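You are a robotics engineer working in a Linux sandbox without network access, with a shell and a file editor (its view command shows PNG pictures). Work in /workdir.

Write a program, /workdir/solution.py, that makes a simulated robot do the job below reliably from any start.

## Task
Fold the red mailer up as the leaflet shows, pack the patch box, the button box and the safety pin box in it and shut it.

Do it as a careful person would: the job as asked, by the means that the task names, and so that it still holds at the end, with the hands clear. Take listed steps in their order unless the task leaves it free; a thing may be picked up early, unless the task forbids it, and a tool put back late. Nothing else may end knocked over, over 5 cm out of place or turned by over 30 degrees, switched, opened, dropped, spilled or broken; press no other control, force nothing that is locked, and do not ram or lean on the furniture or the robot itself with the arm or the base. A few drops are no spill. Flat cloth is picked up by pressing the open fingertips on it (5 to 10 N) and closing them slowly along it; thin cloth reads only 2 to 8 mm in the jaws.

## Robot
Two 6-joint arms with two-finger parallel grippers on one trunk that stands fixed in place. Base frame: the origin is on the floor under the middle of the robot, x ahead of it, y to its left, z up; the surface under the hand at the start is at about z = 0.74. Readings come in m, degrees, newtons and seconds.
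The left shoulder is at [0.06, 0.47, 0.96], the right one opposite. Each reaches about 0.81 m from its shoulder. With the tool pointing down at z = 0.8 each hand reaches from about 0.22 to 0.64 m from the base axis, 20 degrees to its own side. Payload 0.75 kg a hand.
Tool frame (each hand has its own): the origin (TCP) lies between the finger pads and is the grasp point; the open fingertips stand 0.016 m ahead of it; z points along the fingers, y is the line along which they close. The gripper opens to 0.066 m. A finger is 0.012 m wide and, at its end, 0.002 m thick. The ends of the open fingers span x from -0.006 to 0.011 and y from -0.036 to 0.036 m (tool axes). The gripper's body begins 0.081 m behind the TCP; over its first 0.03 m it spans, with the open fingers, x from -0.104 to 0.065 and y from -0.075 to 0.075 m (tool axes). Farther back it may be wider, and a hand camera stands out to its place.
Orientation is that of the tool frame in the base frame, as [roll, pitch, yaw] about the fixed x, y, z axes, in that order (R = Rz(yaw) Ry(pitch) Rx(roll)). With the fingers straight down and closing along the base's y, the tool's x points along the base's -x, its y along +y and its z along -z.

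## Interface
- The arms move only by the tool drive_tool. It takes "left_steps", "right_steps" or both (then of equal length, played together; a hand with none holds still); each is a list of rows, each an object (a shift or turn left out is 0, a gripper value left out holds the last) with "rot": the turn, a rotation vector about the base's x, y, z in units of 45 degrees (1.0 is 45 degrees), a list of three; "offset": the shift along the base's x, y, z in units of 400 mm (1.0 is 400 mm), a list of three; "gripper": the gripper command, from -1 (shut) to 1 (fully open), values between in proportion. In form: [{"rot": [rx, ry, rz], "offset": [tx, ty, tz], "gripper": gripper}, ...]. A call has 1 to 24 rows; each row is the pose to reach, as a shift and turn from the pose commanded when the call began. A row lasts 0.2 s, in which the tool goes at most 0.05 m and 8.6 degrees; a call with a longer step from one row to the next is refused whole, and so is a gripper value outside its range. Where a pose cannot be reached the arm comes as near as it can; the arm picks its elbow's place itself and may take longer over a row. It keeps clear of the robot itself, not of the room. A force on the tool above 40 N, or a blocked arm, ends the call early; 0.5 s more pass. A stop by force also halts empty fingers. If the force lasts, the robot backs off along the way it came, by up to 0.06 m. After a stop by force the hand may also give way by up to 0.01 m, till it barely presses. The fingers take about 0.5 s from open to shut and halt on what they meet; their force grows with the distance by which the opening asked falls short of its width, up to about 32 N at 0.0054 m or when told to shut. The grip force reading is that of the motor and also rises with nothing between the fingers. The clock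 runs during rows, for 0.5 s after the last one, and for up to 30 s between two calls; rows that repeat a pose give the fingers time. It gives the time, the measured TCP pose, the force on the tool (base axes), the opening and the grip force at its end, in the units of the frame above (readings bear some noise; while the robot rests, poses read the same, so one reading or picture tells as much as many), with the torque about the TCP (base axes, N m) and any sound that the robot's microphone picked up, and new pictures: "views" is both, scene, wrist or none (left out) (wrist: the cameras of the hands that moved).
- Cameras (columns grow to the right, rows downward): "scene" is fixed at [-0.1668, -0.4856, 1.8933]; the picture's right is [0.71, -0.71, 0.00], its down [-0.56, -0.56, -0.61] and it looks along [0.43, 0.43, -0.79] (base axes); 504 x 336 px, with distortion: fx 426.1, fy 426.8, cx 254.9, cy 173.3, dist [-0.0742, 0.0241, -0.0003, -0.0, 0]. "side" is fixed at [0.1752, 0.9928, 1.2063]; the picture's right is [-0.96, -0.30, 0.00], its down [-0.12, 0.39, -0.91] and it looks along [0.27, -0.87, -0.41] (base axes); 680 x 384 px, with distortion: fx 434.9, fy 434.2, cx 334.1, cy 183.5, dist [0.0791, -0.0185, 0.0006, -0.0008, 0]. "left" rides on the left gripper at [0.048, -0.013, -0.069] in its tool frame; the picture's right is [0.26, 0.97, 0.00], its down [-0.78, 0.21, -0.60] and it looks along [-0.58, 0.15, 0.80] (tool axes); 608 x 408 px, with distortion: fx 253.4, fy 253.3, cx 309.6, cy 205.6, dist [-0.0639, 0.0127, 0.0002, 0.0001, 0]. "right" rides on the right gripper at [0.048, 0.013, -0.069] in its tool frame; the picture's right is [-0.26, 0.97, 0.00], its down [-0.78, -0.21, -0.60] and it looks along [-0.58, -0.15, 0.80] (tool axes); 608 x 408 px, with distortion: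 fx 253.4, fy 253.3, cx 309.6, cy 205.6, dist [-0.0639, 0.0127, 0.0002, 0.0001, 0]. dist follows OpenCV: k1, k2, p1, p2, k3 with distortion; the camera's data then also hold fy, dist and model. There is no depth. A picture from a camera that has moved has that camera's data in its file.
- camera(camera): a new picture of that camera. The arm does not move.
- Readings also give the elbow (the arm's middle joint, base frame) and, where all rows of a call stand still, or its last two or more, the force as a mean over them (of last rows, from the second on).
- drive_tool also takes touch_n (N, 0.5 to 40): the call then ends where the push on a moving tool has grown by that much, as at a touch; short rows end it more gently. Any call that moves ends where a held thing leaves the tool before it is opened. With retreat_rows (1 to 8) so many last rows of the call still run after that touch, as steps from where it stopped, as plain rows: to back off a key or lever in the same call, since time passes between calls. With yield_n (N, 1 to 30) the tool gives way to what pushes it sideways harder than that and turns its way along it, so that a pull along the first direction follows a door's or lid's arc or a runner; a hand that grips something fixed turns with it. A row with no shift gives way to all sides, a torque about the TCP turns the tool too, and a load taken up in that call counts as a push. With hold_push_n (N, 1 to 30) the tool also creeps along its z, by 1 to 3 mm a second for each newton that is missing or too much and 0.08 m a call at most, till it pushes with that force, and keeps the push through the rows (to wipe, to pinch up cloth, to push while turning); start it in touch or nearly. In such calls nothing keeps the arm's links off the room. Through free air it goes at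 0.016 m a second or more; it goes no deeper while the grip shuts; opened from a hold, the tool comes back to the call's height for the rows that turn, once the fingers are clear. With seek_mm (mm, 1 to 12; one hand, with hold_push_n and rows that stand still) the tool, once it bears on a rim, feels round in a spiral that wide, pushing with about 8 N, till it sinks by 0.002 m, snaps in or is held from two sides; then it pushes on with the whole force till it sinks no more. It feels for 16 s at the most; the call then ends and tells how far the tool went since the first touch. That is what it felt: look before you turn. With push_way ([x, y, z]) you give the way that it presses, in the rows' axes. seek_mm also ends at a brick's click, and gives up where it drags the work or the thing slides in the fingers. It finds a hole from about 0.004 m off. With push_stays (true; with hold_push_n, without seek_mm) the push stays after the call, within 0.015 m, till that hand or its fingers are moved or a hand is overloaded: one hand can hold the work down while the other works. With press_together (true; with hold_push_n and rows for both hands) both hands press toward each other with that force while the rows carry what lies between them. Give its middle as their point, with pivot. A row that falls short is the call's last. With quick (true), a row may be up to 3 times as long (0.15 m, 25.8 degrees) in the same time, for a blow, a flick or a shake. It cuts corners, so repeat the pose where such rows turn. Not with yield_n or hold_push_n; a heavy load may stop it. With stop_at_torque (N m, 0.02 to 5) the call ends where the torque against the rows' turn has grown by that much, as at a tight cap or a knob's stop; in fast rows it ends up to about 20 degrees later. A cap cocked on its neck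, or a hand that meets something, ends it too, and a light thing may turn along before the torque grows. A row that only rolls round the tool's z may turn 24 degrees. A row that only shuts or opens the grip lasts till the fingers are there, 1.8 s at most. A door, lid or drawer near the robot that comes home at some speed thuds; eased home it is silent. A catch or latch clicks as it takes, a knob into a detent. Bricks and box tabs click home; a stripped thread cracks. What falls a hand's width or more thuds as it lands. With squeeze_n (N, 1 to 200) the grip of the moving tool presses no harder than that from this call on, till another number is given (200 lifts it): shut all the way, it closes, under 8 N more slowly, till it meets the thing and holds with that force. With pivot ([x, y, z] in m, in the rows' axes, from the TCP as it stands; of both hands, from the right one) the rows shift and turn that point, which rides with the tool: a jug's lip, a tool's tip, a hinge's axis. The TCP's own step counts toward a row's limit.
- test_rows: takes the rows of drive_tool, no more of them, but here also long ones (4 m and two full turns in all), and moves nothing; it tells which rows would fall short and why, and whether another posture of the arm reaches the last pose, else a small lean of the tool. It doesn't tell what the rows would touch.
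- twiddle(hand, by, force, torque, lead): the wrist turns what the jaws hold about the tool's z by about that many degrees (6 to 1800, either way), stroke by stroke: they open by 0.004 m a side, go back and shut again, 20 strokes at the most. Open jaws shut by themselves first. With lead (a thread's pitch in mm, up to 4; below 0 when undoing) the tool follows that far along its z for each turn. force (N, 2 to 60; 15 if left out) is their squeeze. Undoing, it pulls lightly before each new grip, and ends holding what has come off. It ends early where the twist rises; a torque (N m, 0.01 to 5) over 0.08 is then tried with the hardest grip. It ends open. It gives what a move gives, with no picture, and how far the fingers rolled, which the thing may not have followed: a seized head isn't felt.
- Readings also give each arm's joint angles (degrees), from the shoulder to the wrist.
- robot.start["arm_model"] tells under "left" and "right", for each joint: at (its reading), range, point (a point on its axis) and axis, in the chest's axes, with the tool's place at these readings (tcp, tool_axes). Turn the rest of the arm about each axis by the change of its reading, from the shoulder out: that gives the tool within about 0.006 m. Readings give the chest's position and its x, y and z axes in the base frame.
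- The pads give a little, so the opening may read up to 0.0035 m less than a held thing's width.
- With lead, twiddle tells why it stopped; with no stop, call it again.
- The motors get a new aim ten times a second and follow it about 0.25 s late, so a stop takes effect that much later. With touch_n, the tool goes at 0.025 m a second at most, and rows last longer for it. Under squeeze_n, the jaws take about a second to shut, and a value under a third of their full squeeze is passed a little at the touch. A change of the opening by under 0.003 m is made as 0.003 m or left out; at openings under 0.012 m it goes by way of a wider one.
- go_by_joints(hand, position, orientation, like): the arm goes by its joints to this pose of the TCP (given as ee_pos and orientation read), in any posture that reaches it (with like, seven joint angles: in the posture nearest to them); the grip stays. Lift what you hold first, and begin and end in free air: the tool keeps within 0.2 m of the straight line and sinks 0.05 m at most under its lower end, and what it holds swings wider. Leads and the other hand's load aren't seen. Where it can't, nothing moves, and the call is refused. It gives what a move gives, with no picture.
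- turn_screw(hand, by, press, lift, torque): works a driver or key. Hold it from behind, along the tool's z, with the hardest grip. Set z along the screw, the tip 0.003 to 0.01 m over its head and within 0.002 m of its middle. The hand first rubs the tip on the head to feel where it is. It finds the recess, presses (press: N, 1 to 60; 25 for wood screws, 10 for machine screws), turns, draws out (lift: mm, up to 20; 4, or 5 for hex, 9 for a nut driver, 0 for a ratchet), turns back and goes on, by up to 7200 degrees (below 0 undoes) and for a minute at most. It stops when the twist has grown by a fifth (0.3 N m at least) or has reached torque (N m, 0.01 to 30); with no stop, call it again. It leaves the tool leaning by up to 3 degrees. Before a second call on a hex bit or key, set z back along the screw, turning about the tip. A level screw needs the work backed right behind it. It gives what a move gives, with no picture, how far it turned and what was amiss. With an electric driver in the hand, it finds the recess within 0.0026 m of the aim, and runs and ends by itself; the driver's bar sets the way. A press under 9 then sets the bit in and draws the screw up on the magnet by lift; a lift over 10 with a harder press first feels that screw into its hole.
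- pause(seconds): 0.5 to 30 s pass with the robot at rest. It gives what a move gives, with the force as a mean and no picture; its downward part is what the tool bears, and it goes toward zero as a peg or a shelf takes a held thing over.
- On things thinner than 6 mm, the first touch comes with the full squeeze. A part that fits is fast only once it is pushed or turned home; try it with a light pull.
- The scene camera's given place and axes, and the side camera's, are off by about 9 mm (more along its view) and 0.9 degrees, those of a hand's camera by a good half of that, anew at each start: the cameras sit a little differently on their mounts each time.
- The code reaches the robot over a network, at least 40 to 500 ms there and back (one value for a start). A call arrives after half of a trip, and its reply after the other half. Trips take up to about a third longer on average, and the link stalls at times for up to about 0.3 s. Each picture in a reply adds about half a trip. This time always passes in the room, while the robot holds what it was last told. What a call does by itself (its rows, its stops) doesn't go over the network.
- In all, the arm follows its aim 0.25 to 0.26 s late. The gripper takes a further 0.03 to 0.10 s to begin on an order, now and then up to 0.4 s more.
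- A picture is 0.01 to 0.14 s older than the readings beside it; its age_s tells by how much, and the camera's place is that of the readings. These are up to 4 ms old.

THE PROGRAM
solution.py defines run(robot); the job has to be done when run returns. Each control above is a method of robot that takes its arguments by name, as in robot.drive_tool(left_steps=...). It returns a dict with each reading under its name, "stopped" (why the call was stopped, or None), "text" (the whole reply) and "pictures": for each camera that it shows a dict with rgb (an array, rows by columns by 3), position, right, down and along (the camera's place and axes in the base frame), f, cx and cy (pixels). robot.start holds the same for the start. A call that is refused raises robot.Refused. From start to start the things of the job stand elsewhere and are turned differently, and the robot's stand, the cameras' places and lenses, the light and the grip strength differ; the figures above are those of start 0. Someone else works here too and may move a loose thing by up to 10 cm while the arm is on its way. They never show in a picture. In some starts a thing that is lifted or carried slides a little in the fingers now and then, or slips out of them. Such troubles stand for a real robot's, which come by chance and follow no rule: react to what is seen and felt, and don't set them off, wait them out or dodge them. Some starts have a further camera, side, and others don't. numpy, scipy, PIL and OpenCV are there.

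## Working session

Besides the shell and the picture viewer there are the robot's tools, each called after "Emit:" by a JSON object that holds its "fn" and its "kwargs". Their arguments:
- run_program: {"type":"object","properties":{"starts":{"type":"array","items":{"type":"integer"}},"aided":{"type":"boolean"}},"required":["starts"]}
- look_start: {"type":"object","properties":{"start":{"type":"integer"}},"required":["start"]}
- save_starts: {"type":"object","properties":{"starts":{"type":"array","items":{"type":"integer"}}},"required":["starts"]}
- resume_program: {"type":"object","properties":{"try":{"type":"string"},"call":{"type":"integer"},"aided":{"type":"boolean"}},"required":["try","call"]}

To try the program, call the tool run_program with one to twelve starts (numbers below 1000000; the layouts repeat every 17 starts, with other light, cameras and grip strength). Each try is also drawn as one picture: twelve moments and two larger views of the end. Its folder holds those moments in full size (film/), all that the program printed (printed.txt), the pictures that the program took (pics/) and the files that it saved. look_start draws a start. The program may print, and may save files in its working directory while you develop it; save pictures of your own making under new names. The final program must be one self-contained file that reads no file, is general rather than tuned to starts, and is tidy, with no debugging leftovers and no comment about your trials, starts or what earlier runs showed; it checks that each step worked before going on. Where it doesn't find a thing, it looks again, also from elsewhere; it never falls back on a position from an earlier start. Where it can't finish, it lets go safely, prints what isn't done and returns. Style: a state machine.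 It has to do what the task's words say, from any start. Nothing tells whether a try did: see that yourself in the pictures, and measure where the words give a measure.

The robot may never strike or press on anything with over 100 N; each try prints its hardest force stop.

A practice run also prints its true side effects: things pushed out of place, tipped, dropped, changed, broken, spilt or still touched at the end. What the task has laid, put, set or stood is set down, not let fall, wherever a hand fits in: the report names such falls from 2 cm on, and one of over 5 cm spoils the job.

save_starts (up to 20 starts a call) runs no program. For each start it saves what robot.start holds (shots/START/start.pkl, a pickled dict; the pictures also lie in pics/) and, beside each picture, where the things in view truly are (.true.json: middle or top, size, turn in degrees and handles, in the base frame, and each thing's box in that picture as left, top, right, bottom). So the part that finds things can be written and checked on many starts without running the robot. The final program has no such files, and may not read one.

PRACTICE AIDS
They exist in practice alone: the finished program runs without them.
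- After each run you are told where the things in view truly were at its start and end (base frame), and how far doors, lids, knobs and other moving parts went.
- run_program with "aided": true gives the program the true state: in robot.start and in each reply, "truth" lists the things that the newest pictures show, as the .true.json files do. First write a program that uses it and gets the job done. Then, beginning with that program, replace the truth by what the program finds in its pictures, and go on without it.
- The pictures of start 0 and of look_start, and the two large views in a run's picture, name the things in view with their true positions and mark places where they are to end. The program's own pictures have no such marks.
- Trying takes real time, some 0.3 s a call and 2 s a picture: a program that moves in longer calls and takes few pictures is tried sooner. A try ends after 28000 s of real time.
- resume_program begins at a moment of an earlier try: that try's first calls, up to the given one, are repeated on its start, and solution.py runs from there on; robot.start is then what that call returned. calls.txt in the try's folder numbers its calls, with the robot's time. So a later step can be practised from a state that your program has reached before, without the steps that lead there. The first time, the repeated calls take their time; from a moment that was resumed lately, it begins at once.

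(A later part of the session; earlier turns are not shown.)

```bash
cd /workdir; ls; wc -l src/*.py
```

```text
__pycache__
b.sh
bias.py
bl.py
body.py
body_keep.py
bv.py
cal.py
chk.py
core.py
cq.py
cs.py
dev.py
dev2.py
dg.py
dry.py
dry.sh
dry1.py
dryf.py
ds.py
ed.py
endv.py
exp_cal.py
exp_job.py
ff.py
gf.py
jm.py
jp.py
keep_front.py
kin.py
lab.py
lg.py
lib0.py
mk.sh
mock.py
mont.py
o.sh
oc.py
old
pics
pin.py
pm.py
probe.py
rep.sh
runs
sa.py
sb.py
sheet.py
shots
solution.py
src
st.py
start0
sv.py
sw.py
t1.py
t10.py
t11.py
t12.py
t13.py
t14.py
t15.py
t16.py
t17.py
t2.py
t3.py
t4.py
t5.py
t6.py
t7.py
t8.py
t9.py
tb.py
tb2.py
tb3.py
tb4.py
tb5.py
tf.py
tq.py
up.py
v
vis.py
wb.py
   168 src/a_geometry.py
   211 src/b1_vision.py
   310 src/b2_models.py
   361 src/c_arm.py
   245 src/d_bench.py
   486 src/e_folds.py
   341 src/f_boxes.py
    97 src/g_job.py
  2219 total
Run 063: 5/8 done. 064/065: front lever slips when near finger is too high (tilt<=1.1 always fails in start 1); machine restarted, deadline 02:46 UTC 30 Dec
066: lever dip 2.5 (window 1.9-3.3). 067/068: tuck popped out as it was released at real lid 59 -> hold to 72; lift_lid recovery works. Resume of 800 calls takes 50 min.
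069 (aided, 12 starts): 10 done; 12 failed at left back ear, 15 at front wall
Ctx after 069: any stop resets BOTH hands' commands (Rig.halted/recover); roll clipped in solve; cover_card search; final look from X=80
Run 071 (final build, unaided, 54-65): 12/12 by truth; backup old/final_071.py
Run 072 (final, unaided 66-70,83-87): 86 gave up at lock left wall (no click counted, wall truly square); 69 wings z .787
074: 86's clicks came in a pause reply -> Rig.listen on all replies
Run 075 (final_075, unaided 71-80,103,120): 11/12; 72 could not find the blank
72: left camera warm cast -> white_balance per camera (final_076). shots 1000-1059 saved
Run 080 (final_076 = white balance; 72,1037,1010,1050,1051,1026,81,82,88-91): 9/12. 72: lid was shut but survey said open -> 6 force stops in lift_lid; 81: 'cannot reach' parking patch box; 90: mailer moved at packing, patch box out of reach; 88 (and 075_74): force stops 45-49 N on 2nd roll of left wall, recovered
```

```bash
cd /workdir; cat src/f_boxes.py
```

```text
STATIONS = [Place(*v) for v in ((0.44, 0.165, 29), (0.43, 0.17, 30), (0.43, 0.18, 33))]
SEARCH = ((0.42, -0.06), (0.45, -0.25), (0.3, -0.2), (0.36, 0.06))
ASIDE = A([0.5, -0.27, TABLE])
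GAP, FINGERS = (0.004, 0.0095), (-0.015, 0.013)
ROW = {'patch box': 1, 'button box': -1}
PACKING = aim(0, 10, 180)
ROW_END = 80
ROOM = A([[-51, -83], [60, 83]])


class Boxes(Bench):
    """The steps that move the three boxes, which the right hand carries."""

    def __init__(self, robot):
        super().__init__(robot)
        self.cartons = make_cartons()
        self.station, self.parked, self.carried, self.trail = None, set(), None, []

    def clear(self, poses, gap=0.01, angles=None, place=None):
        """Whether the open hand stays this far off the mailer in these poses."""
        P = np.vstack([p + HAND_POINTS @ R.T for p, R, *_ in poses])
        return gap_to_mailer(P, place or self.place, angles or self.angles) > gap

    def look_over(self, target, swing):
        """Pictures of this part of the table from the right hand and the fixed camera."""
        pose = self.gaze(self.right, target, swing, 8, 0, 0.3)
        if pose is None or not self.clear([pose]):
            return []
        self.rig.jump(self.right, pose)
        views = self.rig.look(self.right, self.scene)
        self.free |= bare_table(views[0])
        return views

    def look_for(self, box):
        """Searches for a box, first where it was last seen."""
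        targets = ([] if box.centre is None else [box.centre]) + [A([x, y, TABLE]) for x, y in SEARCH]
        for swing, target in itertools.product((40, -30), targets):
            self.rest(self.right)
            if box.find(self.look_over(target, swing)):
                return
        raise Trouble(f'the {box.name} cannot be found')

    def find_boxes(self):
        views = [view for x, y in SEARCH[:3] for view in self.look_over(A([x, y, TABLE]), 40)]
        for box in self.cartons:
            if not box.find(views):
                self.look_for(box)
            self.free |= box.covers(CELLS, (0.012, 0.012))
        self.free = cv2.morphologyEx(self.free.astype('uint8'), cv2.MORPH_CLOSE, np.ones((3, 3))) > 0
        self.station = self.choose_station()
        x, bare = GRID[:, 0, 0], self.free[:, abs(GRID[0, :, 1] + 0.08) < 0.2].mean(1) > 0.95
        self.left.far = self.right.far = np.clip(x[(x > 0.58) & ~bare].min(initial=1) - 0.006, 0.61, 0.67)
        return True

    def choose_station(self):
        """Where the front and back walls are folded: the place at which the blank's far half lacks the least room."""
        room = clearance(self.free)

        def shortfall(place):
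            P = RIM @ place.R.T + place.t
            return np.maximum(0.018 - cells(room, P[P[:, 0] > 0.45]), 0).sum()

        return min(STATIONS, key=shortfall)

    def packing_grasp(self, box, gap=0.0, angles=None, place=None):
        """Axes with which the hand can take a box and carry it into the mailer, or None."""
        place = place or self.place
        goal = place.at(0, 0, 100), place.R @ PACKING
        for azimuth in sorted((wrap(box.yaw), wrap(box.yaw + 180)), key=lambda a: abs(a + 40)):
            R = aim(azimuth, 10, 180)
            poses = [(box.centre + EZ * up, R) for up in (-0.003, 0.04)]
            if abs(azimuth) < 165 and self.right.reaches(poses + [goal]) and self.clear(poses, gap, angles, place):
                return R
        return None

    def spots(self, box):
        """The box in all places that keep out of the folding's way and from which it can be packed, the best first."""
        X, Y, _ = np.moveaxis(MIDDLE.local(CELLS), -1, 0)
        taken = ~self.free | ((abs(X) < 72) & (Y > -300)) | under_mailer(self.station.local(CELLS) / 1000, margin=0.015)
        room, found = clearance(~taken), []
        for x, y, yaw in itertools.product(np.arange(0.24, 0.61, 0.01), np.arange(-0.37, -0.15, 0.008), (0, -90)):
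            spot = box.moved(A([x, y, TABLE + box.size[2] / 2]), yaw)
            spare = cells(room, spot.footprint()).min()
            if spare > 0.007 and self.packing_grasp(spot, 0.015, TRAY, MIDDLE) is not None:
                found.append((math.hypot(*(spot.centre - ASIDE)[:2]) - 3 * min(spare, 0.02), spot))
        return [spot for _, spot in sorted(found, key=lambda pair: pair[0])]

    def plan_parking(self, waiting):
        """The place for the first of these boxes that leaves room for the rest, or None."""
        def apart(spots, other):
            return [(spot, P) for spot, P in spots if not other.covers(P, GAP).any()]

        def first(choices):
            return next((spot for spot, _ in choices[0]
                         if len(choices) == 1 or first([apart(spots, spot) for spots in choices[1:]])), None)

        choices = [[(spot, spot.footprint(GAP)) for spot in self.spots(box)] for box in waiting]
        for i, other in itertools.product(range(len(waiting)), self.cartons):
            if other not in waiting[:i + 1]:
                choices[i] = apart(choices[i], other)
        return first(choices)

    def hover(self, arm, box, choose):
        """Brings the open hand over a box and makes sure of its place; choose() gives the hand's axes."""
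        sure = False
        for _ in range(5):
            R, thought = choose(), box.centre
            if R is None:
                return None
            self.rig.jump(arm, (thought + EZ * 0.07, R))
            self.rig.move(arm, (thought + EZ * 0.04, R, OPEN))
            views = self.rig.look(arm)
            seen = box.fit(views, box.centre, box.yaw) or box.find(views)
            if not (seen or sure):
                self.rest(arm)
                self.look_for(box)
            near = np.linalg.norm(box.centre - thought) < 0.012
            if near and (seen or sure):
                return choose()
            sure = near
        return None

    def pick(self, box, R):
        """Takes the box by its long sides and lifts it a little."""
        arm, at = self.right, box.centre - EZ * 0.003
        self.rig.move(arm, (at + EZ * 0.018, R, box.size[1] + 0.014))
        self.rig.settle(arm)
        self.rig.move(arm, (at, R, None), step=0.006, touch_n=16)
        self.rig.move(arm, *[(at, R, 0)] * 3, squeeze_n=10)
        if not self.has(box):
            self.back_off(arm)
            return False
        self.carried, self.trail, box.on_card = box, [], False
        self.carry((at + EZ * 0.028, R), step=0.012)
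        return True

    def carry(self, *poses, **options):
        """Takes the carried box through these poses and remembers the way back."""
        for p, R, *_ in poses:
            self.trail.append(self.right.goal)
            self.rig.move(self.right, (p, R, 0), carrying=True, **options)

    def put_back(self):
        """Returns a box that is still in the hand to where it was picked up."""
        box, self.carried = self.carried, None
        if box and self.has(box):
            self.rig.move(self.right, *((*pose, 0) for pose in self.trail[::-1]), step=0.012)
            self.back_off(self.right)

    def has(self, box):
        return self.pinches(self.right, box.size[1] * 1000 - 5, box.size[1] * 1000 + 3)

    def set_down(self, box, centre, R, spare):
        """Lowers the carried box to this place and opens the fingers by the spare width."""
        arm = self.right
        p, axes = arm.tip()
        yaw = math.degrees(math.atan2(axes[1, 1], axes[0, 1])) - 90
        if box.fit(self.rig.look(arm), p + EZ * 0.003, yaw, held=True):
            centre = centre - R[:, 0] * (axes[:, 0] @ (box.centre - p - EZ * 0.003)) * [1, 1, 0]
        if not self.has(box):
            raise Stopped(arm, f'the {box.name} has slipped out')
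        at = centre - EZ * 0.0035
        self.carry((A([*at[:2], p[2]]), R), (at + EZ * 0.018, R), step=0.02)
        self.rig.settle(arm)
        self.carry((at, R), step=0.005)
        self.carried = None
        self.rig.move(arm, *[(at, R, box.size[1] + spare)] * 2, squeeze_n=200)
        self.rig.move(arm, (at + EZ * 0.02, R, None), (A([*at[:2], max(p[2], TABLE + 0.05)]), R, None), step=0.015)
        box.centre, box.yaw, box.pitch = centre, math.degrees(math.atan2(R[1, 1], R[0, 1])) - 90, 0

    def slide(self, arm, box, R, move, offset=(0, 0, 0), height=0.05):
        """Presses on top of a box with the fingertips and slides it; the fingers go farther, since they slip."""
        start = box.centre + offset + EZ * (box.size[2] / 2 + 0.0049 * abs(R[2, 0]))
        end = start + 1.3 * move + 0.004 * unit(move)
        self.rig.move(arm, (start + EZ * height, R, 0.016), (start + EZ * 0.006, R, None))
        self.rig.settle(arm)
        self.rig.move(arm, (start, R, None), (start, R, None, -EZ * 8), (end, R, None, -EZ * 8), (end, R, None),
                      (end + EZ * 0.01, R, None), step=0.005)
        self.rig.move(arm, (end + EZ * height, R, OPEN))
        box.centre = box.centre + move

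    def has_room(self, box, margin=(0, 0)):
        """Whether a box, grown by this margin, keeps off the other boxes."""
        P = box.footprint(margin)
        return not any(other.covers(P).any() for other in self.cartons if other.name != box.name)

    def plan_slide(self, arm, box, grasp):
        """The hand's axes and the move for sliding a box: the shortest one after which grasp(box) finds a way to
        take it, or else the one that brings it nearest to where the boxes are set aside."""
        def track(move):
            return [box.moved(box.centre + move * share, box.yaw) for share in (0.3, 0.7, 1, 1.3)]

        def gain(move):
            return np.linalg.norm(box.centre - ASIDE) - np.linalg.norm(box.centre + move - ASIDE)

        moves = [rz(way) @ EX * length for length in (0.03, 0.06, 0.09, 0.13) for way in range(0, 360, 30)]
        enough = (move for move in moves if all(grasp(spot) is not None for spot in track(move)[1:]))
        for move in itertools.chain(enough, sorted((m for m in moves if gain(m) > 0.02), key=gain, reverse=True)):
            P = np.vstack([spot.footprint() for spot in track(move)]) * [1, 1, 0] + EZ * (TABLE + CARD / 2)
            if (cells(self.free, P).mean() < 0.9 or gap_to_mailer(P, self.place, self.angles) < 0
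                    or not all(map(self.has_room, track(move)))):
                continue
            for tilt, swing, roll in itertools.product((15, 30, 45), (180, 135, 225, 90, 270), (0, 180)):
                R = aim(math.degrees(math.atan2(move[1], move[0])) + swing, tilt, roll)
                poses = [(box.centre + shift, R) for shift in (EZ * 0.07, EZ * 0.01, EZ * 0.01 + 1.3 * move)]
                if arm.reaches(poses) and self.clear(poses, 0.004):
                    return R, move
        return None, None

    def bring_in_reach(self, arm, box, grasp):
        """Has this hand slide a box to where the right one can take it, if it can."""
        if self.plan_slide(arm, box, grasp)[0] is None:
            return False
        if arm is self.left:
            self.rest(self.right)
        if self.hover(arm, box, lambda: self.plan_slide(arm, box, grasp)[0]) is not None:
            self.slide(arm, box, *self.plan_slide(arm, box, grasp))
        if arm is self.left:
            self.rest(arm)
        return True

    def fetch(self, box, grasp, *helpers):
        """Picks a box up with the axes grasp(box), after sliding it to a better place if need be; gives those axes."""
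        for _ in range(6):
            R = self.hover(self.right, box, lambda: grasp(box))
            if R is not None:
                return R if self.pick(box, R) else None
            if grasp(box) is None and not any(self.bring_in_reach(arm, box, grasp) for arm in (self.right, *helpers)):
                self.look_for(box)
        raise Trouble(f'the {box.name} is out of reach')

    def park(self, box):
        """Sets a box aside, out of the way of the folding."""
        arm, waiting = self.right, [box] + [b for b in self.cartons if b is not box and b.name not in self.parked]
        spot = self.plan_parking(waiting)
        if spot is None:
            raise Trouble('there is no room to set the boxes aside')

        def ways(lying):
            """The axes with which the hand can take the box as it lies, and those with which it can set it down."""
            for tilt, start, end in itertools.product((10, -10, 22, -22, -32), (lying.yaw, lying.yaw + 180),
                                                      (spot.yaw, spot.yaw + 180)):
                first, last = aim(start, tilt, 180), aim(end, tilt, 180)
                poses = [(lying.centre + EZ * 0.07, first), (lying.centre - EZ * 0.003, first), (spot.centre, last)]
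                if abs(wrap(end - start)) < 150 and self.has_room(lying, FINGERS) and arm.reaches(poses):
                    return first, last
            return None, None

        if self.fetch(box, lambda lying: ways(lying)[0], self.left) is None:
            return False
        if not self.has_room(spot, GAP):
            self.put_back()
            return False
        final = ways(box)[1]
        self.carry((spot.centre + EZ * 0.025, final))
        self.set_down(box, spot.centre, final, 0.012)
        self.parked.add(box.name)
        return box.fit(self.rig.look(arm), box.centre, box.yaw)

    def corners(self, box):
        """The least and the greatest X and Y of a box in the mailer's frame."""
        P = self.place.local(box.footprint())[:, :2]
        return P.min(0), P.max(0)

    def look_inside(self, *boxes):
        """Measures the mailer and boxes that have been put into it."""
        y = np.clip(self.place.local(boxes[0].centre)[1] / 2, -25, 20)
        self.go(self.right, ((-5, y, 110), PACKING, 66))
        self.survey(self.right, self.left)
        views = self.rig.look(self.right)
        return all([box.fit(views, box.centre, box.yaw) or box.find(views, CARD) for box in boxes])

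    def pack(self, box):
        """Carries a box round the lid's wing and sets it down inside, as far to its side as the fingers allow."""
        arm = self.right
        self.hands_off()
        if box.name not in self.parked and self.look_inside(box) and self.packed(box):
            return True
        if box.name in ROW:
            y = 18 if ROW[box.name] > 0 else -27
        else:
            y = (self.corners(self.cartons[0])[0][1] + self.corners(self.cartons[1])[1][1]) / 2
        self.jump(arm, ((-20, -260, 120), PACKING))
        self.go(arm, ((self.place.local(box.centre)[0], -265, 90), PACKING, 66))
        if self.fetch(box, self.packing_grasp) is None:
            return False
        self.parked.discard(box.name)
        way = (self.place.local(box.centre)[0], -250, 35), (-5, -240, 35), (-5, -150, 100), (0, y, 100)
        self.carry(*(self.place.pose(point, PACKING) for point in way))
        self.set_down(box, self.place.at(3, y, 11), self.place.R @ PACKING, 0.012 if box.name in ROW else 0.004)
        box.on_card = True
        return self.look_inside(box) and self.packed(box)

    def packed(self, box):
        return np.all(abs(self.place.local(box.centre)[:2]) < (55, 88))

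    def shove(self, box, side, way):
        """Pushes a packed box by so many millimetres toward its side, with the back of the shut fingers."""
        arm, (x, y, _) = self.right, self.place.local(box.centre)
        touch = y - side * (box.size[1] * 500 + 6)

        def at(beyond, z):
            return (x + 2, touch + side * beyond, z), rz(4 * side) @ PACKING, 0

        self.hold(self.left, on_wall)
        self.go(arm, at(-10, 100), at(-10, 30))
        self.go(arm, at(-10, 9), at(way - 1.5, 9), step=0.006)
        lag = side * (at(way, 9)[0][1] - self.place.local(arm.tip()[0])[1])
        self.go(arm, at(way - 1.5 + max(lag, 0), 9), step=0.003)
        self.go(arm, at(way - 10, 12), at(way - 10, 100))
        box.centre, box.yaw = self.place.at(x, y + side * way, 11), self.place.yaw

    def stow(self, box):
        """Pushes a packed box out to its end of the row, which leaves room for the fingers in the middle."""
        side = ROW[box.name]
        for _ in range(6):
            low, high = self.corners(box)
            way = ROW_END - max(side * low[1], side * high[1])
            if way < 2.5:
                return True
            self.shove(box, side, way)
            if not self.look_inside(box):
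                break
        return False

    def tidy_row(self):
        """Slides any packed box back that lies where the lid's flaps will come down."""
        for _ in range(6):
            if not self.look_inside(*self.cartons[::-1]):
                return False
            overs = [np.maximum(ROOM[0] - low, 0) - np.maximum(high - ROOM[1], 0)
                     for low, high in map(self.corners, self.cartons)]
            over, box = max(zip(overs, self.cartons), key=lambda pair: abs(pair[0]).max())
            if not over.any():
                self.go(self.right, ((-20, -260, 120), PACKING, 66))
                return True
            side, move = ROW.get(box.name, 0), self.place.R @ [*(over + 3 * np.sign(over)), 0] / 1000
            self.hold(self.left, on_wall)
            self.slide(self.right, box, self.place.R @ aim(30 * side, 18, 180), move,
                       self.place.R @ A([0, -0.012 * side, 0]), 0.08)
        return False
```

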